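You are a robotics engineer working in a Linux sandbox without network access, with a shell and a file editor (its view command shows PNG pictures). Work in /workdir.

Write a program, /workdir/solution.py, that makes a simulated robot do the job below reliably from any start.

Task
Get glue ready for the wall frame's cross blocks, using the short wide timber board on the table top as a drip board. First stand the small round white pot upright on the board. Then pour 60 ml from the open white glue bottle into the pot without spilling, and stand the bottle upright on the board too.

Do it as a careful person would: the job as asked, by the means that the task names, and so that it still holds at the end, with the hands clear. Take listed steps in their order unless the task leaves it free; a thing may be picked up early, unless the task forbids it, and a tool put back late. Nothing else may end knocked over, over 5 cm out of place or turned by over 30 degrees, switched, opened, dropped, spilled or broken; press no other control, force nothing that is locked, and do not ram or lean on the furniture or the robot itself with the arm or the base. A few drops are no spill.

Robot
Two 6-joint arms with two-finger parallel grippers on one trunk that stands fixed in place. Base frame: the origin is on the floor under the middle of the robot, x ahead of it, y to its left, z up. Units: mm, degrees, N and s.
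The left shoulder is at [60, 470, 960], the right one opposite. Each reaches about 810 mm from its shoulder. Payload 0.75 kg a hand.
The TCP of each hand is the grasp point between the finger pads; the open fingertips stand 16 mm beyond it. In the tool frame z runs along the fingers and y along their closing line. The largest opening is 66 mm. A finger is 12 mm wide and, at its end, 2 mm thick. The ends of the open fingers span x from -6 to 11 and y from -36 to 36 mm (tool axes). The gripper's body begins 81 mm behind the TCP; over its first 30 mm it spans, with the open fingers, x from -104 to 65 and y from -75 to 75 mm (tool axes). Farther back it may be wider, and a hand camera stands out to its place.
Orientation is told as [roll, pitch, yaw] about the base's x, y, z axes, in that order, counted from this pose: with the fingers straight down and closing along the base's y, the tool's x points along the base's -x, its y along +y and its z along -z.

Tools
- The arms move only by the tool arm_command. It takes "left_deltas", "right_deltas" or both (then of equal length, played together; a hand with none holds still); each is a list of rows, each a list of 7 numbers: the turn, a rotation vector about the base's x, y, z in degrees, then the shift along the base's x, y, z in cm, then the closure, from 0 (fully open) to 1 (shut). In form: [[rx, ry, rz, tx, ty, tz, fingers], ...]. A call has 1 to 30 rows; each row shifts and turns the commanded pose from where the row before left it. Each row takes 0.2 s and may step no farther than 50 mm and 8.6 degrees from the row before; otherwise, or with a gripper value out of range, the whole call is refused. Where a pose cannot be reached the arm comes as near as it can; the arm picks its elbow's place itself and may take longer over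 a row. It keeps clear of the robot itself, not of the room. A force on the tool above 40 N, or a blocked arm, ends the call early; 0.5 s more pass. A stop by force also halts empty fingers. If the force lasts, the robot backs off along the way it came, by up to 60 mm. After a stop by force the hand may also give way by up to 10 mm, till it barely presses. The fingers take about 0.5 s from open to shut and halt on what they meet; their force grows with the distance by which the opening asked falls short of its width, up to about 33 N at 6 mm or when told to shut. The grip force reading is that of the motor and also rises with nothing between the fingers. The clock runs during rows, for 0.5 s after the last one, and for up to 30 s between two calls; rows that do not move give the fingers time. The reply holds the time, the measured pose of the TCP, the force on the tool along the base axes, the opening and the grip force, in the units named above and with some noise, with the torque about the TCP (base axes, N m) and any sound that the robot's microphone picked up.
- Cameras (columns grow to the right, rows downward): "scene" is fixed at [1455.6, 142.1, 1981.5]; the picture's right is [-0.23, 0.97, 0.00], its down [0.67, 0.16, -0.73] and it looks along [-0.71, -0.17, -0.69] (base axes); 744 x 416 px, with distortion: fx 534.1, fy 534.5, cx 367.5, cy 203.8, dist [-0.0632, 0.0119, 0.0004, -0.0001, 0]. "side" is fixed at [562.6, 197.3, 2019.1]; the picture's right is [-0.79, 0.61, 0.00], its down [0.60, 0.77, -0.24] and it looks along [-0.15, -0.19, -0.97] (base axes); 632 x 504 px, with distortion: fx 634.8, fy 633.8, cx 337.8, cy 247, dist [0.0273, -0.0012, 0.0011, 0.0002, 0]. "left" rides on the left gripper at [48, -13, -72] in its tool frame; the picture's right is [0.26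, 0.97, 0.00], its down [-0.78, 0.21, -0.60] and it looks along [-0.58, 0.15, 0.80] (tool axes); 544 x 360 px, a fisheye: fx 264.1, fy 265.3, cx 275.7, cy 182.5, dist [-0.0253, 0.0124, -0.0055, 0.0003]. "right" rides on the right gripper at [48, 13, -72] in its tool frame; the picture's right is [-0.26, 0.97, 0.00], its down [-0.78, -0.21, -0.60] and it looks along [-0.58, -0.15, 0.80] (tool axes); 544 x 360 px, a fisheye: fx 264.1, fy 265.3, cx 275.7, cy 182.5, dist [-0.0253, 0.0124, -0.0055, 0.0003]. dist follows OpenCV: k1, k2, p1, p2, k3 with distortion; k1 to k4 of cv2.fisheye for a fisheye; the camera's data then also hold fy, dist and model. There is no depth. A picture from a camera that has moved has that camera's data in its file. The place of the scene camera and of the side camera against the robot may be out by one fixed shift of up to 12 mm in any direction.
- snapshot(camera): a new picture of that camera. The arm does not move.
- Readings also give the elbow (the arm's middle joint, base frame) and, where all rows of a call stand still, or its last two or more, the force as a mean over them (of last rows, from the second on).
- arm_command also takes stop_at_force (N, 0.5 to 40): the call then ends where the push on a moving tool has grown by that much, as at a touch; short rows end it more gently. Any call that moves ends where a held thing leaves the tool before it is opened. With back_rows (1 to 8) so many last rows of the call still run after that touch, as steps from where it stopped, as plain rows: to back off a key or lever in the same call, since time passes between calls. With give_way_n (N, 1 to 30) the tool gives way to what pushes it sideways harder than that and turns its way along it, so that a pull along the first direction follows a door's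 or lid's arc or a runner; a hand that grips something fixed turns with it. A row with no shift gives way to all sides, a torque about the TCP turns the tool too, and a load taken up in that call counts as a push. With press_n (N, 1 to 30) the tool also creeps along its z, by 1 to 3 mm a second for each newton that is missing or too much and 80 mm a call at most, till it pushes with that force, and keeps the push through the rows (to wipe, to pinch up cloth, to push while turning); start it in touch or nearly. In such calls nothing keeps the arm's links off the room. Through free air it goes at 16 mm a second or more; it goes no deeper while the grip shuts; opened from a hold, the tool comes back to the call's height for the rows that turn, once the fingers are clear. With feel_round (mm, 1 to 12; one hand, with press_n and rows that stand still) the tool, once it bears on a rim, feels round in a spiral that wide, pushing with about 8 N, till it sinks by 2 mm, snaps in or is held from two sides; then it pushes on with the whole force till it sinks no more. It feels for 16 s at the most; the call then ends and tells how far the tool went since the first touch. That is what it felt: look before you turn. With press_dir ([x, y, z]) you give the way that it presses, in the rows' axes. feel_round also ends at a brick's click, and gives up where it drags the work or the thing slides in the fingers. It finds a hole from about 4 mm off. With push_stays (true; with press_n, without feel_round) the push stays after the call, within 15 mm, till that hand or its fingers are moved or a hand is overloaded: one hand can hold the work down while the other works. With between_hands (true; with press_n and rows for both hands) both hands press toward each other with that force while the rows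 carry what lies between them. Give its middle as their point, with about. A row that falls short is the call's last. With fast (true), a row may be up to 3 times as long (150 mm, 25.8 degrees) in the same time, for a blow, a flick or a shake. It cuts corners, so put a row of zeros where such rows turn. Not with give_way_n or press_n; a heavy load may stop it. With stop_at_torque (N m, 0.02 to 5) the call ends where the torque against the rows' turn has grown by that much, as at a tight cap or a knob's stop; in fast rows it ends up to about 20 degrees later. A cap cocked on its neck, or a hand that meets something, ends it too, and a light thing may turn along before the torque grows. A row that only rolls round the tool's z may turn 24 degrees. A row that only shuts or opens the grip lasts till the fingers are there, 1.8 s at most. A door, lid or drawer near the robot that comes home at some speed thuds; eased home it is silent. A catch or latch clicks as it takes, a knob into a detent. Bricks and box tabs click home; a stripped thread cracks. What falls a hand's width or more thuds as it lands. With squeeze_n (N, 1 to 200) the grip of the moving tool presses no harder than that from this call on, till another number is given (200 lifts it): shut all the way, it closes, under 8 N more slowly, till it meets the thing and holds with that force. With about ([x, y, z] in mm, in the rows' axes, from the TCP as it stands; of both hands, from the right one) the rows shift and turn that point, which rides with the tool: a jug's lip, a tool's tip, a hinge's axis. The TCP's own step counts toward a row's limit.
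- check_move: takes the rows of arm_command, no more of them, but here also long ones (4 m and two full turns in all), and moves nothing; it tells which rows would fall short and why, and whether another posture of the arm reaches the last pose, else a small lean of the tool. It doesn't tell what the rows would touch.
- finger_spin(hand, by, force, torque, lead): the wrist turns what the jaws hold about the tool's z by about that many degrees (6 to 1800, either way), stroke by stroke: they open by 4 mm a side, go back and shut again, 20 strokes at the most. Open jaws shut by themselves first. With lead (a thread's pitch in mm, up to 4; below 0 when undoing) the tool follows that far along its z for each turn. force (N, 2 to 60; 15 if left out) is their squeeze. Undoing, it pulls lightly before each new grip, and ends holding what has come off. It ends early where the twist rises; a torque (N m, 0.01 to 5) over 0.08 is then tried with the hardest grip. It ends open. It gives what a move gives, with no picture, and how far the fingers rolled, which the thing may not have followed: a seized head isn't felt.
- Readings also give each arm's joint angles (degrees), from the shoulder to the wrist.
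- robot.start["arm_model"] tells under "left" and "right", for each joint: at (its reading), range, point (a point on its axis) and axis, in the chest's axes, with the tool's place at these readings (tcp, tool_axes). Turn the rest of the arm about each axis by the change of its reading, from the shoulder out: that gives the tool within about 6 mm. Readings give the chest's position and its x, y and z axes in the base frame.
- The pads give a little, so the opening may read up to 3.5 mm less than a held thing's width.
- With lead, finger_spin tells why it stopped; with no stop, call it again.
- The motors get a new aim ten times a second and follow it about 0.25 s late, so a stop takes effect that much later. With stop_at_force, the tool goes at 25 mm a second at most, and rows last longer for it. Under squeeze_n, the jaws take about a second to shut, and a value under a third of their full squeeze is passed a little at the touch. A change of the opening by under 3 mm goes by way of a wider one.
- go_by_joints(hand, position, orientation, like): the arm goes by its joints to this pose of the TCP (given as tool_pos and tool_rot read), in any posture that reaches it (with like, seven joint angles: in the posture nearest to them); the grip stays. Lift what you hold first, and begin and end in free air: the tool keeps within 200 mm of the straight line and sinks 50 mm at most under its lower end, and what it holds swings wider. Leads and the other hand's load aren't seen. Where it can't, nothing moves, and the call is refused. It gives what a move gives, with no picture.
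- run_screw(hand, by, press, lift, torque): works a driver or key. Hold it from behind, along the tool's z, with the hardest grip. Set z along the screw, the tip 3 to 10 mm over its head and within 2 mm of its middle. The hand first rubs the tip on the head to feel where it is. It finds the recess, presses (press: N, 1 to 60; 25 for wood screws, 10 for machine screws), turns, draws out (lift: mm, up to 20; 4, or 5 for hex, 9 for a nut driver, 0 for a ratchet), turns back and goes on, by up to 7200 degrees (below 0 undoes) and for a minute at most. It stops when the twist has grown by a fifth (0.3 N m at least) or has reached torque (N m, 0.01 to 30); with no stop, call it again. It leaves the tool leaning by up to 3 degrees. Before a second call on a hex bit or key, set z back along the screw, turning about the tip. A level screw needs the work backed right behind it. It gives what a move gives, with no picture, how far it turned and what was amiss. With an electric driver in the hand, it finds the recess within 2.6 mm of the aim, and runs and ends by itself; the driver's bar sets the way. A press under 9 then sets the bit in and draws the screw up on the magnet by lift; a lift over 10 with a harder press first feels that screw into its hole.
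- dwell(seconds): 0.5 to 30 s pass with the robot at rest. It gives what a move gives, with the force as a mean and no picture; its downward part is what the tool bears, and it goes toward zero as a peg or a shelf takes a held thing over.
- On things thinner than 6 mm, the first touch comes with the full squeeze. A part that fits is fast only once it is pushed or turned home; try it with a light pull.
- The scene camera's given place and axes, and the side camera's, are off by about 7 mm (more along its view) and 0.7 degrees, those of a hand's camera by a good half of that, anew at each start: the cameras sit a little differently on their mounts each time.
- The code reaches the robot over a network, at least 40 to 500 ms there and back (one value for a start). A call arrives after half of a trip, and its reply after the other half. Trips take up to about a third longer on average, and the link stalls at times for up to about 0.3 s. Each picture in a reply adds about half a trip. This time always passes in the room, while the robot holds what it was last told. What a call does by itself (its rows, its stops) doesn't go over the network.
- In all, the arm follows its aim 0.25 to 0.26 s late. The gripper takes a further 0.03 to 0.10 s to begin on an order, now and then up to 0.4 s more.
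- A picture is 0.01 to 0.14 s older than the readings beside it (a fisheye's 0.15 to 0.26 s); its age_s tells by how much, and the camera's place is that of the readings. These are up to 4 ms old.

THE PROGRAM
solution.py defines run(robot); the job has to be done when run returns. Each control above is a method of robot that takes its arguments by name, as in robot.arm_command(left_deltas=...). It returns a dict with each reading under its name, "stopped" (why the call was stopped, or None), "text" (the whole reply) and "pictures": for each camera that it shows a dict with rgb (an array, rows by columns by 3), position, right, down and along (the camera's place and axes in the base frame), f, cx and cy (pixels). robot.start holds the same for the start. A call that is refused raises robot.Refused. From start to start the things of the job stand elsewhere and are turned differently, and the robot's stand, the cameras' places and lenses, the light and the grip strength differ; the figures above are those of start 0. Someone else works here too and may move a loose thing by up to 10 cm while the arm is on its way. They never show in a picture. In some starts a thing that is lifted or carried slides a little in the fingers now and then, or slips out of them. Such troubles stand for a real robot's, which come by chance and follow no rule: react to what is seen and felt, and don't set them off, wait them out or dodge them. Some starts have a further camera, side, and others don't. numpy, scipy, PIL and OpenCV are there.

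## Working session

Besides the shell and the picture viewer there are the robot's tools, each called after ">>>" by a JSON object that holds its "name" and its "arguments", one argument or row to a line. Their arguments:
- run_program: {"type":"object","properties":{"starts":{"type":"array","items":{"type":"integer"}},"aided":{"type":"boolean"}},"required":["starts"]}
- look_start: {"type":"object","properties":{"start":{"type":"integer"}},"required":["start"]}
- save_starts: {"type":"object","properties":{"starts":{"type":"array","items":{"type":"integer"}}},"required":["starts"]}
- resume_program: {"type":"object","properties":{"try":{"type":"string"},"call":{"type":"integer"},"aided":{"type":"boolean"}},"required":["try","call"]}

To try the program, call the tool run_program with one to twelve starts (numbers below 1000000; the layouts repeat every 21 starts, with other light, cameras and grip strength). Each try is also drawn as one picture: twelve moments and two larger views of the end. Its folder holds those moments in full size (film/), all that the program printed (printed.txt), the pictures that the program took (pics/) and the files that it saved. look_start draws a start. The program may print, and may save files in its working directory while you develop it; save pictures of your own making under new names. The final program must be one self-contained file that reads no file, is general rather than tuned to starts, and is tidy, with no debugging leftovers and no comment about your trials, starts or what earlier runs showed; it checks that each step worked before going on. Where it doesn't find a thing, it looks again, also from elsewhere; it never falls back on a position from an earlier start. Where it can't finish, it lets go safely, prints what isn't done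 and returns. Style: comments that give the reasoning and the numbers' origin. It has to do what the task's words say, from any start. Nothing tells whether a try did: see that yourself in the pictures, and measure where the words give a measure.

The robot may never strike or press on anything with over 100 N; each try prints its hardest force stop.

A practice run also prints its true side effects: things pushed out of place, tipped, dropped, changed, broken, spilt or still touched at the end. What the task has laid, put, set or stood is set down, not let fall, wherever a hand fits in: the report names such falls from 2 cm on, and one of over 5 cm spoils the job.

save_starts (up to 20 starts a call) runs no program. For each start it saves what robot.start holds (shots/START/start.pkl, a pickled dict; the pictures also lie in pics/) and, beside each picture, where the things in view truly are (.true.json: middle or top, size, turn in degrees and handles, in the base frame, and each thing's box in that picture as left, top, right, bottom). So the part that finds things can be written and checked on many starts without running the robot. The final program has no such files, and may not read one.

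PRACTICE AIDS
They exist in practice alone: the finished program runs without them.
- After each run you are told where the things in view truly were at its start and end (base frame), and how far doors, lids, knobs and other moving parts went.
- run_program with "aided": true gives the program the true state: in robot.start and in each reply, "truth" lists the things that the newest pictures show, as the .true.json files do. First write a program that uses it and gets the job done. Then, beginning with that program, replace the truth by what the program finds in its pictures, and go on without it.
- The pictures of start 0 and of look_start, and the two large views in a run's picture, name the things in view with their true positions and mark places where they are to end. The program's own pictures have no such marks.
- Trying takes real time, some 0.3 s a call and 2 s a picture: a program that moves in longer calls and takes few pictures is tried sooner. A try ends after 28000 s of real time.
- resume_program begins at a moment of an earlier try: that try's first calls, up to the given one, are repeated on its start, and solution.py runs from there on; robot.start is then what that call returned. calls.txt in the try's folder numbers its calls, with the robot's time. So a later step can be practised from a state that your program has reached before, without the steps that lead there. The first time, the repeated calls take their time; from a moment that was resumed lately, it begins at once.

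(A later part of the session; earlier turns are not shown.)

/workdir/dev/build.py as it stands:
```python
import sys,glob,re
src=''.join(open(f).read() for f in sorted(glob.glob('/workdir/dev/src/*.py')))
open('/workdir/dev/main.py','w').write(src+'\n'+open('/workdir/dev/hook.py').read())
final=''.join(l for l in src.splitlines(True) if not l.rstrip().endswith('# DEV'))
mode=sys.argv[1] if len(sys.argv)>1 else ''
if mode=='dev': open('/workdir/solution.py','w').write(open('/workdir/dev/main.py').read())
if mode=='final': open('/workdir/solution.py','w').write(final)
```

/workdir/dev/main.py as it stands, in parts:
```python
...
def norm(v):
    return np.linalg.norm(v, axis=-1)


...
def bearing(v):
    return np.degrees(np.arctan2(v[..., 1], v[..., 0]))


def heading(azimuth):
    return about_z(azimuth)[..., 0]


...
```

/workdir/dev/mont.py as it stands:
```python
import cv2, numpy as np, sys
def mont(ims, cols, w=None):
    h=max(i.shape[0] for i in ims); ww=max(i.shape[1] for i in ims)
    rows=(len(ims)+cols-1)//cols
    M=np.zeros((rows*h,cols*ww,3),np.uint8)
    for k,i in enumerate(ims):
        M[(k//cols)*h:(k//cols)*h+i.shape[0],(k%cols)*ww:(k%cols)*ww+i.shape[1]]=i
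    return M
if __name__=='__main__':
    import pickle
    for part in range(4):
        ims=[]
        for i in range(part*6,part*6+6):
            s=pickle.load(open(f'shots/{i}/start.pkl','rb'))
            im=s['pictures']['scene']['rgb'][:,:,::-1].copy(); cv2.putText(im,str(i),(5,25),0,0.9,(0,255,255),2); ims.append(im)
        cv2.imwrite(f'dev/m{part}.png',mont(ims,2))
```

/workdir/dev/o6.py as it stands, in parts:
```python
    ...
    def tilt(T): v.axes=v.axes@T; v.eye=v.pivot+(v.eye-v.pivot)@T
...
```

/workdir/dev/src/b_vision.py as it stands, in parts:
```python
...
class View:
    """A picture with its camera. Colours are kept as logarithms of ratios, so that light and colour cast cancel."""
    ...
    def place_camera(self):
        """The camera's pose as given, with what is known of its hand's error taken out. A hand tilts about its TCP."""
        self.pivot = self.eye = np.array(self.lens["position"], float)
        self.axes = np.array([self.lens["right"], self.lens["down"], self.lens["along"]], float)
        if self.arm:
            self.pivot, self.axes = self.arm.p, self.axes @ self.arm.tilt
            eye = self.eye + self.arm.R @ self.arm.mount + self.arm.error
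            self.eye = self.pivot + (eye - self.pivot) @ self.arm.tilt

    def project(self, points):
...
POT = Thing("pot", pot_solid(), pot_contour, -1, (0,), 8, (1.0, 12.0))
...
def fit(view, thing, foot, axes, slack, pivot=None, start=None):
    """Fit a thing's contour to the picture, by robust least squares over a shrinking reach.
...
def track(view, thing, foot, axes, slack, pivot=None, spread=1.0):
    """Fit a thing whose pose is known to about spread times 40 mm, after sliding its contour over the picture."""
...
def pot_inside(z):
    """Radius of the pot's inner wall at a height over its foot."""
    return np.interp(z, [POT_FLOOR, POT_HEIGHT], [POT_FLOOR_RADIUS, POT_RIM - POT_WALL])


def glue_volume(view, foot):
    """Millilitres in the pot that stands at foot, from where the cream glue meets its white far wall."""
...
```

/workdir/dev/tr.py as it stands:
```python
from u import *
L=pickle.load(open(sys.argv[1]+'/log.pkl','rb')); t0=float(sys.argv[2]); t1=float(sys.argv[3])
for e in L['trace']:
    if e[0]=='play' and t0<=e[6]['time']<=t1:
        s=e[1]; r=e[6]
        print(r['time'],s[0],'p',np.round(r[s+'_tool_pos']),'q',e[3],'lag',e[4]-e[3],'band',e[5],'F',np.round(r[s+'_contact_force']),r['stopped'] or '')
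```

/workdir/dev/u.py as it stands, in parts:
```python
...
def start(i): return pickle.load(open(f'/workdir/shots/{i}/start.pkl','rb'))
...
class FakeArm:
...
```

View /workdir/runs/032_start110/film.png

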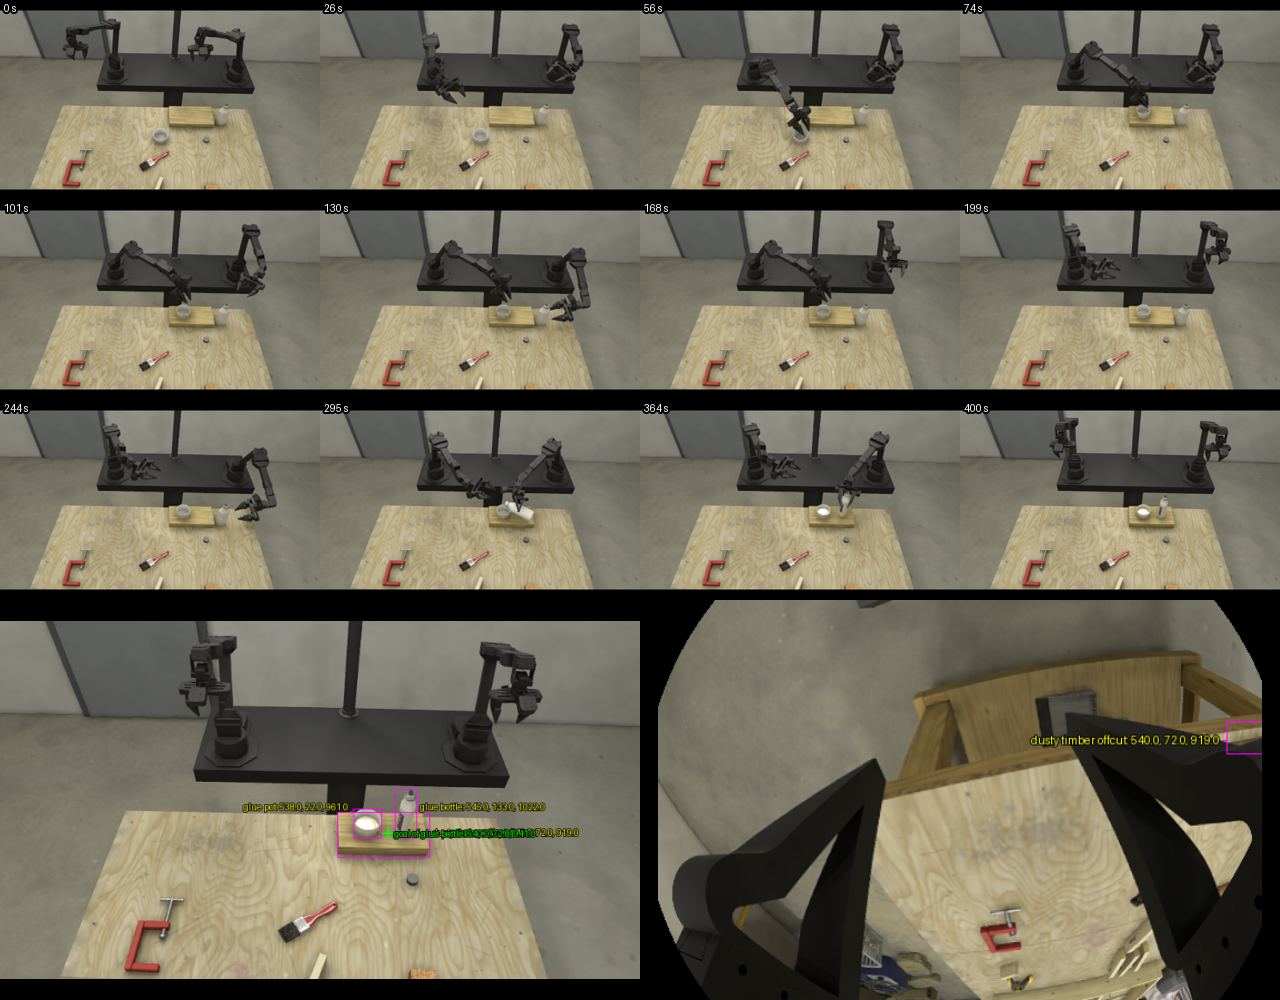

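```bash
cd /workdir/dev && cat > vol.py <<'E'
from u import *
import os,re
def load(path):
    j=json.load(open(path[:-4]+'.json')); j['rgb']=cv2.imread(path)[:,:,::-1].copy(); return j
def height(ml):
    z=np.linspace(2,45,400); lo,hi=M.pot_inside(2.),M.pot_inside(z)
    return np.interp(ml,np.pi*(z-2)*(lo*lo+lo*hi+hi*hi)/3000,z)
def one(run,xy):
    foot=np.array([*xy,938.]); res=[]
    for path in sorted(glob.glob(f'../runs/{run}/pics/*_right.png'))[::-1][:9]:
        j=load(path); d=np.linalg.norm(np.array(j['position'])-foot)
        a=FakeArm(np.array(j['position'])+90*np.array(j['along'])); v=M.View(j,a)
        kind='close' if d<330 else 'far'
        if any(r[0]==kind for r in res): continue
        f=M.track(v,M.POT,foot,np.eye(3),(25,25,15,5,5,1),spread=1.7)
        for _ in range(2):
            a.tilt=a.tilt@f.tilt; v.place_camera(); f=M.fit(v,M.POT,f.foot,np.eye(3),(25,25,25,4,4,1))
        a.tilt=a.tilt@f.tilt; v.place_camera()
        res.append((kind,v,f,M.glue_volume(v,f.foot),os.path.basename(path)))
        if kind=='close': break
    return res
if __name__=='__main__':
    ims=[]
    for a in sys.argv[1:]:
        run,x,y=a.split(':'); res=one(run,(float(x),float(y)))
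        print(run,[(k,n,round(f.quality,2),round(ml,1)) for k,v,f,ml,n in res],flush=True)
        k,v,f,ml,n=res[-1]
        uv=v.project(f.foot+M.POT.solid); lo,hi=uv.min(0)-8,uv.max(0)+8; c=(lo+hi)/2; S=380; s=S/(hi-lo).max()
        A=np.array([[s,0,S/2-s*c[0]],[0,s,S/2-s*c[1]]]); im=cv2.warpAffine(v.lens['rgb'][:,:,::-1].copy(),A,(S,S),flags=cv2.INTER_CUBIC)
        for m,col in ((48,(255,0,0)),(60,(0,160,0)),(72,(0,0,255))):
            z=height(m); t=M.heading(M.bearing(f.foot-v.eye)+np.linspace(-70,70,11))
            for q in v.project(f.foot+t*M.pot_inside(z)+z*M.UP):
                q=A@[*q,1]; cv2.circle(im,(int(q[0]*16),int(q[1]*16)),22,col,-1,cv2.LINE_AA,4)
        cv2.putText(im,run[4:],(3,14),0,0.5,(0,0,0),1,cv2.LINE_AA); ims.append(im)
    cv2.imwrite('v.png',mont(ims,4))
E
python3 build.py; python3 vol.py 032_start100:550:18 032_start101:584:-67 032_start102:508:-151 032_start103:576:34 032_start104:549:58 032_start105:511:95 032_start106:592:-54 032_start107:534:17 032_start108:569:-83 032_start109:522:74 032_start110:538:22 032_start111:387:-193
```

```text
032_start100 [('far', '184_right.png', np.float64(0.56), np.float64(60.6)), ('close', '163_right.png', np.float64(0.61), np.float64(60.8))]
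032_start101 [('far', '185_right.png', np.float64(0.39), np.float64(56.1)), ('close', '164_right.png', np.float64(0.49), np.float64(58.2))]
032_start102 [('far', '179_right.png', np.float64(0.52), np.float64(61.3)), ('close', '156_right.png', np.float64(0.61), np.float64(61.7))]
032_start103 [('far', '185_right.png', np.float64(0.52), np.float64(58.6)), ('close', '163_right.png', np.float64(0.59), np.float64(60.7))]
032_start104 [('far', '169_right.png', np.float64(0.51), np.float64(60.2)), ('close', '148_right.png', np.float64(0.57), np.float64(58.4))]
032_start105 [('far', '184_right.png', np.float64(0.51), np.float64(63.7)), ('close', '157_right.png', np.float64(0.59), np.float64(59.9))]
032_start106 [('far', '175_right.png', np.float64(0.43), np.float64(64.5)), ('close', '147_right.png', np.float64(0.51), np.float64(62.6))]
032_start107 [('far', '182_right.png', np.float64(0.44), np.float64(59.3)), ('close', '158_right.png', np.float64(0.51), np.float64(58.6))]
032_start108 [('far', '203_right.png', np.float64(0.33), np.float64(63.4)), ('close', '174_right.png', np.float64(0.44), np.float64(63.1))]
032_start109 [('far', '185_right.png', np.float64(0.47), np.float64(60.3)), ('close', '152_right.png', np.float64(0.53), np.float64(59.4))]
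032_start110 [('far', '229_right.png', np.float64(0.54), np.float64(58.4)), ('close', '207_right.png', np.float64(0.61), np.float64(58.5))]
032_start111 [('far', '178_right.png', np.float64(0.46), np.float64(65.5)), ('close', '147_right.png', np.float64(0.52), np.float64(58.6))]
```

View /workdir/dev/v.png

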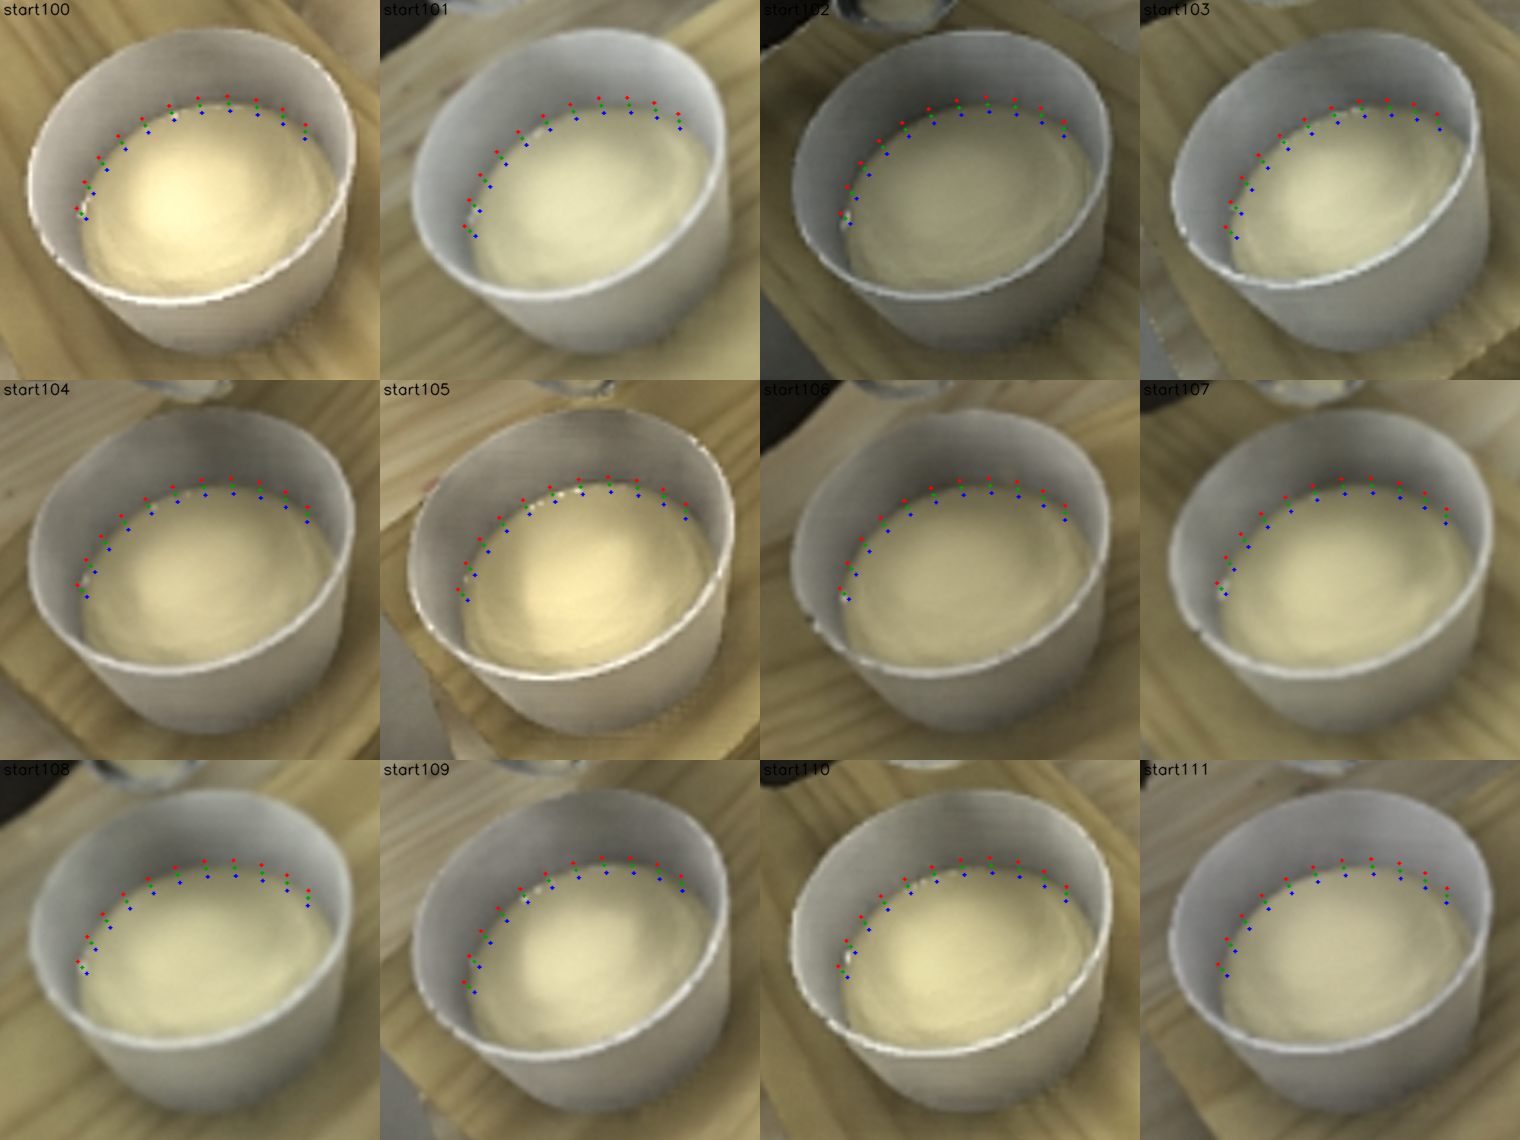

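>>> {"name": "run_program", "arguments": {
  "starts": [112,113,114,115,116,117,118,119,120,121,122,123]
}}

```text
start 112: the simulator could not run this start; take another

start 113: the simulator could not run this start; take another

start 114: the simulator could not run this start; take another

start 115: the simulator could not run this start; take another

start 116: the simulator could not run this start; take another

start 117: the simulator could not run this start; take another

start 118: the simulator could not run this start; take another

start 119: the simulator could not run this start; take another

start 120: the simulator could not run this start; take another

start 121: the simulator could not run this start; take another

start 122: the simulator could not run this start; take another

start 123: the simulator could not run this start; take another
```

```bash
df -h /workdir | tail -1; free -m; ls /workdir/runs | tail -4; ls -la /workdir/solution.py; cmp /workdir/solution.py /workdir/runs/032_start100/solution.py && echo same; ps aux --sort=-rss | head -4 | cut -c1-160
```

```text
/dev/vda        252G  3.8G   78G   5% /
               total        used        free      shared  buff/cache   available
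Mem:            3984         350        3473          13         387        3634
Swap:              0           0           0
032_start108
032_start109
032_start110
032_start111
-rw-r--r-- 1 agent agent 75236 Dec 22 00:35 /workdir/solution.py
same
USER       PID %CPU %MEM    VSZ   RSS TTY      STAT START   TIME COMMAND
root         1  0.5  0.3  68260 13688 ?        S<Ll Dec21   0:27 /process_api --firecracker-init --addr 0.0.0.0:2024 --max-ws-buffer-size 32768 --block-local-co
agent     1213  0.0  0.1   5860  4896 ?        Ss   Dec21   0:00 bash /dev/fd/3
```

>>> {"name": "run_program", "arguments": {
  "starts": [133]
}}

```text
start 133: the program ran to its end; ended at 265 s after 190 calls; force stops 3, the hardest at 40 N; side effects: none; picture: runs/034_start133/film.png
truly, at the start (base frame, mm): glue pot middle [510.0, -261.0, 923.0], turned 148.0 degrees; dusty timber offcut middle [568.0, -67.0, 919.0], turned -155.0 degrees; glue bottle middle [584.0, 279.0, 984.0], turned -62.0 degrees
truly, at the end (base frame, mm): glue pot middle [511.0, -84.0, 961.0], turned 159.0 degrees; dusty timber offcut middle [568.0, -67.0, 919.0], turned -155.0 degrees; glue bottle middle [605.0, -28.0, 1022.0], turned -48.0 degrees
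truly, parts that move: clamp screw turns from 0 (shut) to 5400 (open) degrees: 0 at the start, 0 to 0 on the way, 0 at the end
Trouble: the left hand has run into something.
Done: pot and bottle stand on the board, with 60 ml of glue in the pot.
```

View /workdir/runs/034_start133/film.png

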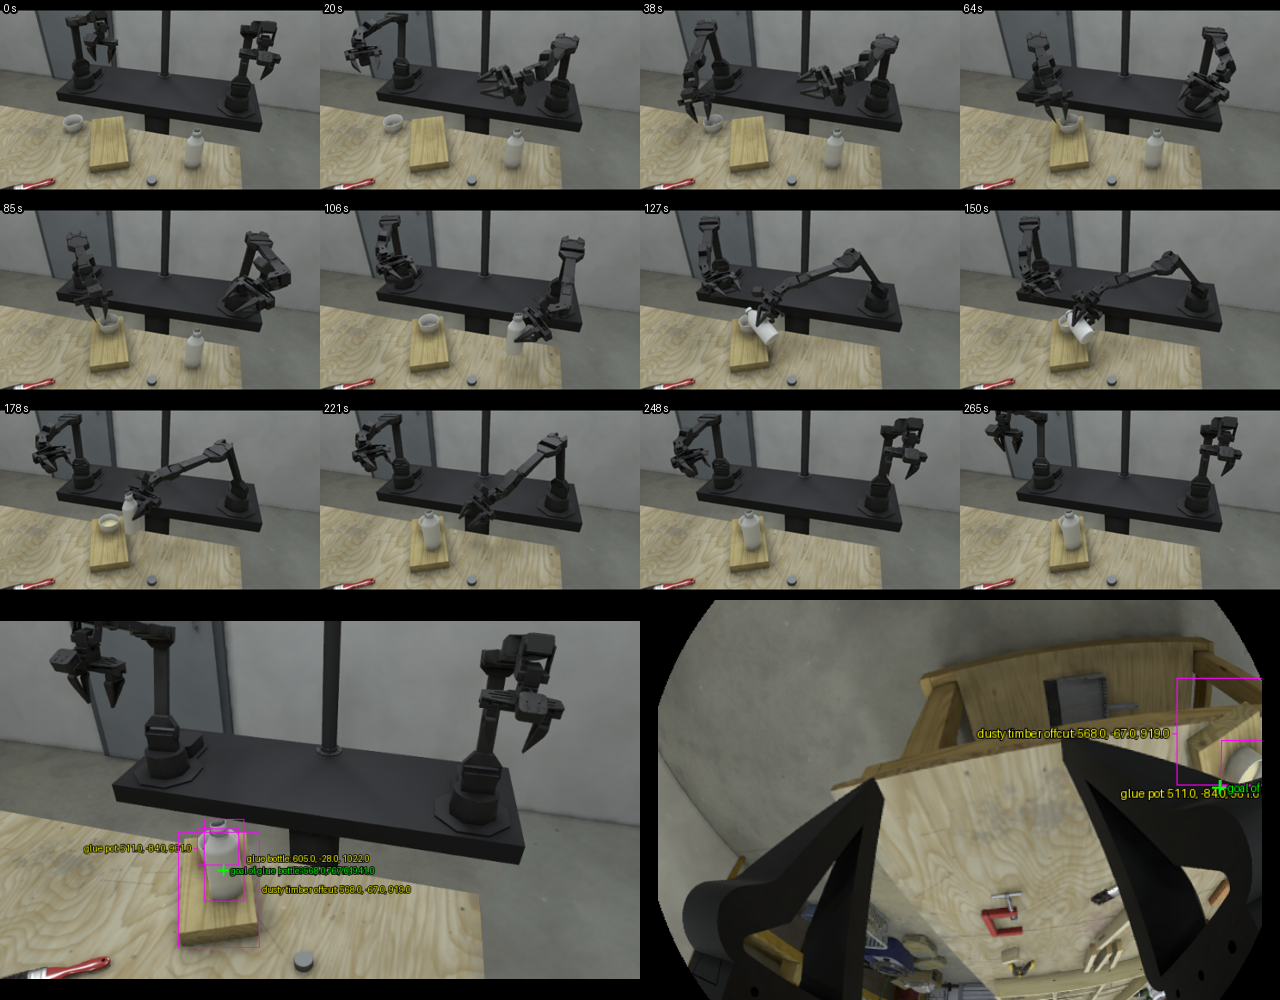

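```bash
cd /workdir/runs/034_start133; cat printed.txt; awk '{printf "%s:%s:%s ", $1,$2,substr($4,1,4)}' calls.txt; echo; ls pics | grep png | tr '\n' ' '; cp /workdir/solution.py /workdir/dev/final_v1.py; cd /workdir/dev; python3 build.py dev
```

```text
Trouble: the left hand has run into something.
Done: pot and bottle stand on the board, with 60 ml of glue in the pot.
1:1.1:go_b 2:1.9:go_b 3:2.0:snap 4:2.1:snap 5:12.9:arm_ 6:13.0:snap 7:19.8:arm_ 8:21.1:arm_ 9:21.1:snap 10:23.4:arm_ 11:23.4:snap 12:26.4:arm_ 13:32.1:arm_ 14:34.5:arm_ 15:34.6:snap 16:36.7:arm_ 17:37.7:arm_ 18:37.7:snap 19:39.6:arm_ 20:40.7:arm_ 21:42.7:arm_ 22:45.7:arm_ 23:45.8:snap 24:47.3:arm_ 25:47.4:snap 26:48.9:arm_ 27:49.8:arm_ 28:50.8:arm_ 29:51.8:arm_ 30:52.8:arm_ 31:53.8:arm_ 32:54.8:arm_ 33:55.7:arm_ 34:56.5:arm_ 35:57.5:arm_ 36:58.6:arm_ 37:60.2:arm_ 38:60.3:snap 39:63.5:arm_ 40:64.8:arm_ 41:64.9:snap 42:70.5:arm_ 43:70.6:snap 44:76.3:arm_ 45:79.5:arm_ 46:80.7:go_b 47:85.4:arm_ 48:87.8:arm_ 49:87.8:snap 50:90.3:arm_ 51:90.3:snap 52:92.9:arm_ 53:93.8:arm_ 54:95.5:arm_ 55:95.6:snap 56:97.6:arm_ 57:97.7:snap 58:100.1:arm_ 59:105.9:arm_ 60:107.5:arm_ 61:107.6:snap 62:109.1:snap 63:111.4:arm_ 64:112.5:go_b 65:114.2:arm_ 66:114.3:snap 67:120.2:arm_ 68:120.2:snap 69:120.4:snap 70:122.2:arm_ 71:122.2:snap 72:122.4:snap 73:124.3:arm_ 74:124.4:snap 75:124.5:snap 76:126.7:arm_ 77:126.7:snap 78:126.9:snap 79:128.6:arm_ 80:128.7:snap 81:128.8:snap 82:130.6:arm_ 83:130.7:snap 84:130.8:snap 85:132.5:arm_ 86:132.5:snap 87:132.6:snap 88:134.0:arm_ 89:134.1:snap 90:134.2:snap 91:135.6:arm_ 92:135.6:snap 93:135.8:snap 94:137.1:arm_ 95:137.2:snap 96:137.3:snap 97:138.9:arm_ 98:139.1:snap 99:139.2:snap 100:140.3:arm_ 101:141.5:dwel 102:141.6:snap 103:141.7:snap 104:143.9:arm_ 105:146.0:dwel 106:147.1:arm_ 107:148.2:dwel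 108:148.3:snap 109:148.5:snap 110:150.4:arm_ 111:152.5:dwel 112:153.5:arm_ 113:154.6:dwel 114:154.7:snap 115:154.8:snap 116:156.9:arm_ 117:158.9:dwel 118:159.9:arm_ 119:161.1:dwel 120:161.1:snap 121:161.3:snap 122:163.3:arm_ 123:165.4:dwel 124:166.4:arm_ 125:167.6:dwel 126:167.7:snap 127:167.8:snap 128:169.8:arm_ 129:174.8:arm_ 130:176.1:arm_ 131:177.9:arm_ 132:178.0:snap 133:179.7:snap 134:182.3:arm_ 135:183.6:go_b 136:185.0:arm_ 137:185.1:snap 138:185.2:snap 139:188.4:arm_ 140:189.5:arm_ 141:191.0:go_b 142:194.6:arm_ 143:196.0:arm_ 144:197.2:arm_ 145:198.3:arm_ 146:199.2:arm_ 147:199.3:snap 148:199.4:snap 149:201.1:arm_ 150:202.3:arm_ 151:203.1:arm_ 152:204.1:arm_ 153:204.1:snap 154:204.2:snap 155:206.0:arm_ 156:206.9:arm_ 157:207.9:arm_ 158:208.9:arm_ 159:209.9:arm_ 160:210.9:arm_ 161:211.8:arm_ 162:212.8:arm_ 163:213.6:arm_ 164:214.7:arm_ 165:216.0:arm_ 166:217.3:go_b 167:218.2:arm_ 168:219.1:arm_ 169:220.3:go_b 170:221.3:arm_ 171:222.4:go_b 172:223.6:arm_ 173:228.2:arm_ 174:233.9:arm_ 175:234.0:snap 176:234.1:snap 177:245.2:arm_ 178:245.2:snap 179:248.2:arm_ 180:249.2:arm_ 181:249.3:snap 182:252.4:arm_ 183:252.5:snap 184:255.3:arm_ 185:255.4:snap 186:258.6:arm_ 187:264.3:arm_ 188:264.4:snap 189:264.5:snap 
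000_left.png 000_right.png 000_scene.png 000_side.png 003_scene.png 004_side.png 007_left.png 011_right.png 013_right.png 019_right.png 023_right.png 029_left.png 031_left.png 046_left.png 050_left.png 053_left.png 061_left.png 063_left.png 068_left.png 070_left.png 076_right.png 077_left.png 082_left.png 085_left.png 086_right.png 088_left.png 089_right.png 091_left.png 092_right.png 095_left.png 096_right.png 098_left.png 099_right.png 101_left.png 102_right.png 104_left.png 105_right.png 108_left.png 109_right.png 111_left.png 112_right.png 114_left.png 115_right.png 117_left.png 118_right.png 122_left.png 123_right.png 128_left.png 129_right.png 135_left.png 136_right.png 142_left.png 143_right.png 149_left.png 150_right.png 156_right.png 157_left.png 161_left.png 162_right.png 174_left.png 175_right.png 180_left.png 181_right.png 205_scene.png 206_side.png 208_right.png 212_right.png 214_right.png 216_right.png 220_scene.png 221_side.png 
```

>>> {"name": "run_program", "arguments": {
  "starts": [133],
  "aided": true
}}

```text
start 133: the program ran to its end; ended at 276 s after 201 calls; force stops 0; side effects: none; picture: runs/035_start133/film.png
truly, at the start (base frame, mm): glue pot middle [510.0, -261.0, 923.0], turned 148.0 degrees; dusty timber offcut middle [568.0, -67.0, 919.0], turned -155.0 degrees; glue bottle middle [584.0, 279.0, 984.0], turned -62.0 degrees
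truly, at the end (base frame, mm): glue pot middle [514.0, -84.0, 961.0], turned 159.0 degrees; dusty timber offcut middle [568.0, -67.0, 919.0], turned -155.0 degrees; glue bottle middle [607.0, -32.0, 1022.0], turned -45.0 degrees
truly, parts that move: clamp screw turns from 0 (shut) to 5400 (open) degrees: 0 at the start, 0 to 0 on the way, 0 at the end
Trouble: something stops the left arm.
Done: pot and bottle stand on the board, with 59 ml of glue in the pot.
```

```bash
cd /workdir/dev && sed 's/the force on the tool.*measured one//' ../runs/035_start133/notes.txt | sed -n '/ML 5/,$p' | cut -c1-260 | tail -45; T=$(grep TROUBLE ../runs/035_start133/notes.txt | tr -d '[' | cut -d] -f1); python3 tr.py ../runs/035_start133 $((T-45)) $((T+8)) | cut -c1-230
```

```text
[192] hop refused [ -42.3   57.3   40.9  132.3   -4.3 -132. ] [-44.7  55.4  41.4  57.4   6.4 -57.2]
[193] TEXT ["left hand out of reach, approached as far as the arm can: row 1 (row 1: the arm can't take that pose from this posture; short by 15.0 mm and 6.0 degrees)"]
[193] STOP left None [ 633.   -38.6 1059.6] [20.9, -6.2, -12.2] [ -42.6   56.9   41.3  141.7   -3.4 -141.5]
[193] TROUBLE something stops the left arm
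[206] located board [13.9 -6.6  0. ] [0.41, 0.41, 0.56, 0.55]
[206] located pot [13.6 -7.5  0. ] [0.42, 0.42, 0.78, 0.78]
[215] inspect [0.51, 0.51] board #61 q 0.48 err [  9.9 -11.3  -0.9] yaw -2.14 tilt [ 6.5 -0.4]
[215] ranged 15.76 0.44
[215] aim [ 38.6 -14.8  18.1]
[218] inspect [0.51, 0.51, 0.51] board #62 q 0.48 err [14.1 -9.1 -1.8] yaw -2.17 tilt [-0.3 -0.6]
[218] ranged 14.46 0.44
[218] aim [-0.5  7.1 -0.4]
[218] on board pot #62 q 0.44 err [15.5 -5.1 10.3] yaw  tilt [-0.6  0.7]
[218] STANDS pot spare 24.11 true margin 62.59
[222] inspect [0.5, 0.5] board #63 q 0.48 err [13.2 -4.2 -2.2] yaw -1.94 tilt [-0.6 -0.1]
[222] ranged 15.47 0.45
[222] aim [ 24.4 -11.6  20. ]
[224] inspect [0.51, 0.51, 0.51] board #64 q 0.48 err [16.6 -6.5 -1.8] yaw -2.14 tilt [0.6 0. ]
[224] ranged 15.56 0.44
[224] aim [ 4.8 -0.3  2.4]
[224] on board pot #64 q 0.44 err [15.6 -3.6 10.8] yaw  tilt [-0.9  0.6]
[224] collar -5.0 -1.0 0.8
[224] set_down [  34.5 -315.    -0. ] lean 1.73 4 slant 1.75 error [26.7  4.6 12.3] margin 56.26 stretch 575.28
[231] collar -5.0 -1.0 0.8
[231] update board #67 q 0.47 err [14.2 -6.3 -0.3] yaw -2.16 tilt [-0.2  0. ]
[231] ranged 14.41 0.45
[231] held 0,0 bottle #67 q 0.41 err [15.5 -6.4  5.7] yaw -9.05 tilt [-2.5 -1.9]
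[231] set_down [3.2 9.3 5. ] lean 4.62 6 slant 1.75 error [28.7  1.8  7.2] margin 56.2 stretch 581.03
[235] hop refused [ -41.7   57.3   42.4  115.6   -7.1 -114.5] [-44.9  54.4  41.1  55.7   7.2 -55.1]
[236] TEXT ["left hand out of reach, approached as far as the arm can: row 2 (row 2: the arm can't take that pose from this posture; short by 12.0 mm and 6.0 degrees)"]
[236] STOP left None [ 636.4  -41.5 1047.3] [9.1, -5.0, -11.0] [ -43.1   57.4   42.3  113.9    0.  -112.9]
[244] miss left [1.3 1.8 8.9] [-0.2 -1.2 -0.3]
[244] collar -7.0 -1.0 0.67
[244] update board #69 q 0.48 err [14.3 -5.2 -0.2] yaw -2.15 tilt [-0.1 -0. ]
[244] ranged 14.33 0.46
[244] held 0,0 bottle #69 q 0.41 err [16.6 -5.5  2.5] yaw -7.36 tilt [0.6 1.4]
[244] set_down [ 0.7  3.4 20.2] lean 1.37 1 slant 1.75 error [23.6  4.  -4.3] margin 48.7 stretch 576.05
[253] touch at 1.8 8.62 [ 0.2 -0.8  0.4  0.5  0.9 -0.9]
[259] update board #70 q 0.46 err [14.6 -4.4 -0.2] yaw -2.15 tilt [-0.1  0. ]
[259] ranged 13.73 0.46
[259] on board bottle #70 q 0.42 err [19.6 -1.1  1.4] yaw -5.29 tilt [0.1 0.6]
[259] STANDS bottle spare 18.46 true margin 54.76
[276] located board [13.9 -6.6  0. ] [0.3, 0.3, 0.16, 0.45, 0.45]
[276] located pot [13.7 -7.3  0. ] [0.22, 0.22, 0.75, 0.75]
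[276] located bottle [14.8 -5.7  0. ] [0.38, 0.38, 0.77, 0.77]
151.3 l p [ 564.  -33. 1028.] q [-52.3  55.1  39.2  51.8  35.8  39. ] lag [ 0.1 -1.1 -0.5 -0.  -0.2  0.3] band [ 0.1  0.4  0.5 -0.4  0.3  0.1] F [-9. 11. -2.] 
154.4 l p [ 564.  -33. 1028.] q [-52.3  55.1  39.   51.1  35.9  30.1] lag [ 0.  -1.2 -0.3  0.7 -0.3 -0.8] band [-0.   0.3  1.   1.   0.  -1. ] F [-12.  17.  -3.] 
157.8 l p [ 564.  -33. 1028.] q [-52.3  55.1  39.   51.2  36.   39.3] lag [ 0.  -1.2 -0.3  0.6 -0.4  0.2] band [-0.1  0.3  0.9  0.7 -0.3  1. ] F [-10.  14.  -3.] 
160.8 l p [ 564.  -33. 1027.] q [-52.2  55.1  39.2  51.1  36.   30.7] lag [-0.  -1.2 -0.5  0.7 -0.4 -0.7] band [-0.3  0.4  0.5  1.  -0.3 -1. ] F [ 1. -3.  1.] 
164.4 l p [ 565.  -32. 1027.] q [-52.3  55.2  39.1  51.6  36.   39.8] lag [ 0.  -1.3 -0.4  0.2 -0.4  0.7] band [-0.1  0.3  0.7 -0.4 -0.3  1. ] F [  8. -11.   2.] 
167.4 l p [ 564.  -33. 1026.] q [-52.3  55.1  39.4  51.5  35.9  31.2] lag [ 0.  -1.2 -0.7  0.3 -0.3 -0.4] band [-0.1  0.3  0.2 -0.1  0.  -1. ] F [-8. 10. -3.] 
170.8 l p [ 565.  -33. 1026.] q [-52.3  55.2  39.2  51.7  35.9   1.8] lag [ 0.  -1.3 -0.4  0.1 -0.3  0.3] band [-0.   0.2  0.6 -0.7  0.   1. ] F [-2.  2.  0.] 
175.6 l p [ 552.   16. 1080.] q [-50.2  41.   57.1  62.8  29.4 -69.6] lag [ 0.  -3.3 -0.3  0.3  0.  -0. ] band [ 0.  -1.   1.  -0.2  0.9  0.1] F [ 14. -18.  -3.] 
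177.0 r p [ 500. -184. 1168.] q [19.6 11.6 89.2 87.3 37.7 88. ] lag [ 0.1 -2.3 -0.7 -0.1 -0.2  0.4] band [-0.3 -1.  -1.  -0.7  0.5  0.7] F [ 3. -2. -7.] 
178.8 r p [ 489. -282. 1206.] q [ 4.6  4.3 88.5 76.  52.3 96.2] lag [-0.4 -2.2 -0.7 -0.2  0.5  0.4] band [-1.  -0.9 -0.8 -1.   1.   0.9] F [ 3.  3. -7.] 
183.5 l p [ 576.  -12. 1078.] q [ -45.5   45.2   56.6   99.7    8.9 -103.1] lag [ 0.2 -0.6 -0.9  2.  -0.5 -1.8] band [ 0.8  1.  -0.3  1.  -0.6 -1. ] F [-13.  10.   6.] 
184.9 l p [ 594.  -34. 1067.] q [ -41.7   52.4   44.7  132.4   -8.1 -133.1] lag [ 0.1 -0.6 -1.  -0.4  0.3  0.5] band [ 0.4  1.  -0.5 -1.   1.   1. ] F [-20.   8.   4.] 
186.2 l p [ 603.  -43. 1062.] q [ -41.2   56.6   36.4  145.6  -14.3 -145. ] lag [ 0.2 -0.4 -1.6 -0.3 -0.6  0.3] band [ 1.   1.  -1.  -0.8 -1.   0.3] F [-26.  14.  -1.] 
187.2 l p [ 605.  -44. 1057.] q [ -41.2   57.4   35.7  145.6  -14.4 -145.1] lag [ 0.3 -0.5 -1.2 -1.4 -0.   1.4] band [ 1.   0.9 -0.2 -1.   0.5  1. ] F [-25.  14.  -1.] 
190.6 l p [ 608.  -44. 1046.] q [ -41.4   57.6   40.4  109.3   -7.1 -109. ] lag [-0.2 -3.8  0.5 -4.7  0.6  4.7] band [-1. -1.  1. -1.  1.  1.] F [ 16.  -9. -15.] 
191.5 l p [ 607.  -44. 1042.] q [ -42.    57.6   40.8  120.7   -5.  -120.6] lag [0. 0. 0. 0. 0. 0.] band [0. 0. 0. 0. 0. 0.] F [ 17.  -6. -16.] 
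192.3 l p [ 607.  -44. 1044.] q [ -42.3   57.3   40.9  132.3   -4.3 -132. ] lag [0. 0. 0. 0. 0. 0.] band [0. 0. 0. 0. 0. 0.] F [ 16.  -6. -13.] 
193.2 l p [ 606.  -43. 1047.] q [ -42.6   56.9   41.3  141.7   -3.4 -141.5] lag [0. 0. 0. 0. 0. 0.] band [0. 0. 0. 0. 0. 0.] F [ 21.  -6. -12.] 
194.1 l p [ 604.  -24. 1023.] q [ -41.    54.5   46.7  138.8   -6.7 -137.3] lag [ 0.4 -2.9  0.4 -0.6 -0.6  0.8] band [ 1.  -1.   0.8 -1.  -1.   1. ] F [ 19. -10.  -8.] 
199.4 l p [ 571.  265. 1021.] q [ -5.5  30.5  84.6  99.2 -51.7 -77.4] lag [ 0.2 -2.7 -0.3 -0.6 -0.6 -0.1] band [ 0.3 -0.8 -0.5 -1.  -1.  -1. ] F [20. -3. -4.] 
200.6 l p [ 568.  267. 1040.] q [ -5.1  28.7  84.4  98.9 -52.6 -77.5] lag [-0.  -2.8 -1.  -0.6 -0.  -0.3] band [-1.  -0.9 -1.  -1.   0.7 -1. ] F [  1.  -1. -11.] 
```

```bash
cd /workdir/dev && sed 's/the force on the tool.*measured one//' ../runs/035_start133/notes.txt | awk -F'[][]' '$2>=175 && $2<=193' | cut -c1-260; grep -c "hop refused" ../runs/0[23]*/notes.txt | grep -v ":0"; python3 - <<'E'
from u import *
import pickle
print(start(0)['arm_model']['left'])
E
```

```text
[179] inspect [0.48, 0.48] board #55 q 0.48 err [  7.9 -14.7  -0.1] yaw -1.85 tilt [ 5.7 -0.7]
[179] ranged 14.61 0.46
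[179] aim [ 23.8 -10.5   9.7]
[179] on board pot #55 q 0.47 err [10.9 -3.8 11.1] yaw  tilt [-1.   0.4]
[179] collar 0.0 0.0 0.81
[179] held 0,0 bottle #56 q 0.44 err [14.  -5.6  4.3] yaw -2.25 tilt [2.2 2.9]
[179] set_down [ 59.5 -63.8 -24.8] lean 3.52 3 slant 1.75 error [24.8  5.9  1.6] margin 56.33 stretch 575.96
[187] collar -1.0 0.0 0.81
[187] update board #58 q 0.46 err [10.6 -4.  -0.2] yaw -1.77 tilt [-0.  0.]
[187] ranged 13.31 0.46
[187] held 0,0 bottle #58 q 0.4 err [14.3 -5.7  6.9] yaw -3.97 tilt [-3.2 -1.2]
[187] set_down [ -4.1   9.6 -12.2] lean 5.13 6 slant 1.75 error [26.7  4.6 12.3] margin 56.28 stretch 573.66
[191] hop refused [ -41.4   57.6   40.4  109.3   -7.1 -109. ] [-44.4  53.9  40.   38.4   6.5 -38.2]
[192] TEXT ["left hand out of reach, approached as far as the arm can: row 1 (row 1: the arm can't take that pose from this posture; short by 2.0 mm and 6.0 degrees)"]
[192] STOP left None [ 634.   -39.5 1054.8] [17.3, -6.4, -15.9] [ -42.    57.6   40.8  120.7   -5.  -120.6]
[192] hop refused [ -42.    57.6   40.8  120.7   -5.  -120.6] [-44.6  55.5  41.2  51.8   6.2 -51.7]
[192] TEXT ["left hand out of reach, approached as far as the arm can: row 1 (row 1: the arm can't take that pose from this posture; short by 16.0 mm and 6.0 degrees)"]
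[192] STOP left None [ 633.6  -39.1 1056.2] [16.3, -5.9, -13.1] [ -42.3   57.3   40.9  132.3   -4.3 -132. ]
[192] hop refused [ -42.3   57.3   40.9  132.3   -4.3 -132. ] [-44.7  55.4  41.4  57.4   6.4 -57.2]
[193] TEXT ["left hand out of reach, approached as far as the arm can: row 1 (row 1: the arm can't take that pose from this posture; short by 15.0 mm and 6.0 degrees)"]
[193] STOP left None [ 633.   -38.6 1059.6] [20.9, -6.2, -12.2] [ -42.6   56.9   41.3  141.7   -3.4 -141.5]
[193] TROUBLE something stops the left arm
../runs/035_start133/notes.txt:4
{'at': [59.6, 11.49, 0.0, 57.1, 0.02, 112.02, 59.48], 'range': [[-175.0, 175.0], [-104.0, 70.0], [0.0, 0.0], [2.0, 178.0], [-175.0, 175.0], [-105.0, 126.0], [-175.0, 175.0]], 'point': [[60.0, 470.0, -48.0], [60.0, 470.0, 0.0], [60.0, 470.0, 0.0], [119.8, 368.1, 282.1], [214.0, 207.6, 355.2], [261.1, 127.3, 391.7], [260.5, 128.2, 286.9]], 'axis': [[0.0, 0.0, -1.0], [0.8625, 0.5061, 0.0], [0.0, 0.0, 0.0], [0.8625, 0.5061, 0.0], [-0.4712, 0.8029, -0.3651], [0.8625, 0.506, -0.0003], [0.0056, -0.009, 0.9999]], 'slides': [False, False, False, False, False, False, False], 'tcp': [260.1, 129.1, 191.9], 'tool_axes': [[-1.0, 0.0014, 0.0048], [0.0014, 1.0, 0.009], [-0.0048, 0.009, -0.9999]]}
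```

```bash
cd /workdir/dev && ls; wc -l src/*; python3 build.py final; cmp /workdir/solution.py final_v1.py && echo same_as_final_v1; ls ../runs | tail -30
```

```text
__pycache__
build.py
cal.py
d1.py
draw.py
e1.py
e10.py
e11.py
e12.py
e13.py
e2.py
e3.py
e4.py
e5.py
e6.py
e7.py
e8.py
e9.py
ed.py
f1.py
fake.py
final_v1.py
g1.py
g2.pkl
g2.py
g3.py
g4.py
h1.py
h10.py
h11.py
h11_0.pkl
h11_1.pkl
h12.py
h2.py
h3.py
h4.py
h5.py
h5_0.pkl
h5_1.pkl
h6.py
h7.py
h7_anch_0.pkl
h7_anch_1.pkl
h7_one_0.pkl
h7_one_1.pkl
h7_rel_0.pkl
h7_rel_1.pkl
h8.py
h9.py
h9_0.pkl
h9_1.pkl
hook.py
inhand.py
k1.py
k1.txt
k2.py
k3.py
l1.py
lagstat.py
lay.py
lib.py
list.py
m0.png
m1.png
m2.png
m2.py
m3.png
main.py
main_old.py
mb.png
mont.py
ms.png
mv.py
mv2.py
n.sh
o1.py
o2.py
o3.py
o4.py
o5.py
o6.py
own.py
p1.py
pours.pkl
pp.sh
r1.txt
r2.txt
reach.py
reg.py
reg2.py
s1.py
s1.txt
sh.py
showlog.py
sink.py
sink2.py
src
src_bak3
src_bak4
src_bak5
src_bak6
src_bak7
t.py
t2.py
t3.py
t4.py
t5.py
tr.py
u.py
v.png
v2.png
vision.py
vol.py
w.png
x1.py
z.py
  108 src/a_head.py
  378 src/b_vision.py
  314 src/c_arm.py
  183 src/d_plan.py
  487 src/e_job.py
 1470 total
same_as_final_v1
028_start46
028_start49
028_start50
028_start51
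028_start52
028_start54
028_start55
029_start51
030_start51
030_start56
030_start58
030_start59
030_start60
030_start61
030_start62
031_start51
032_start100
032_start101
032_start102
032_start103
032_start104
032_start105
032_start106
032_start107
032_start108
032_start109
032_start110
032_start111
034_start133
035_start133
```

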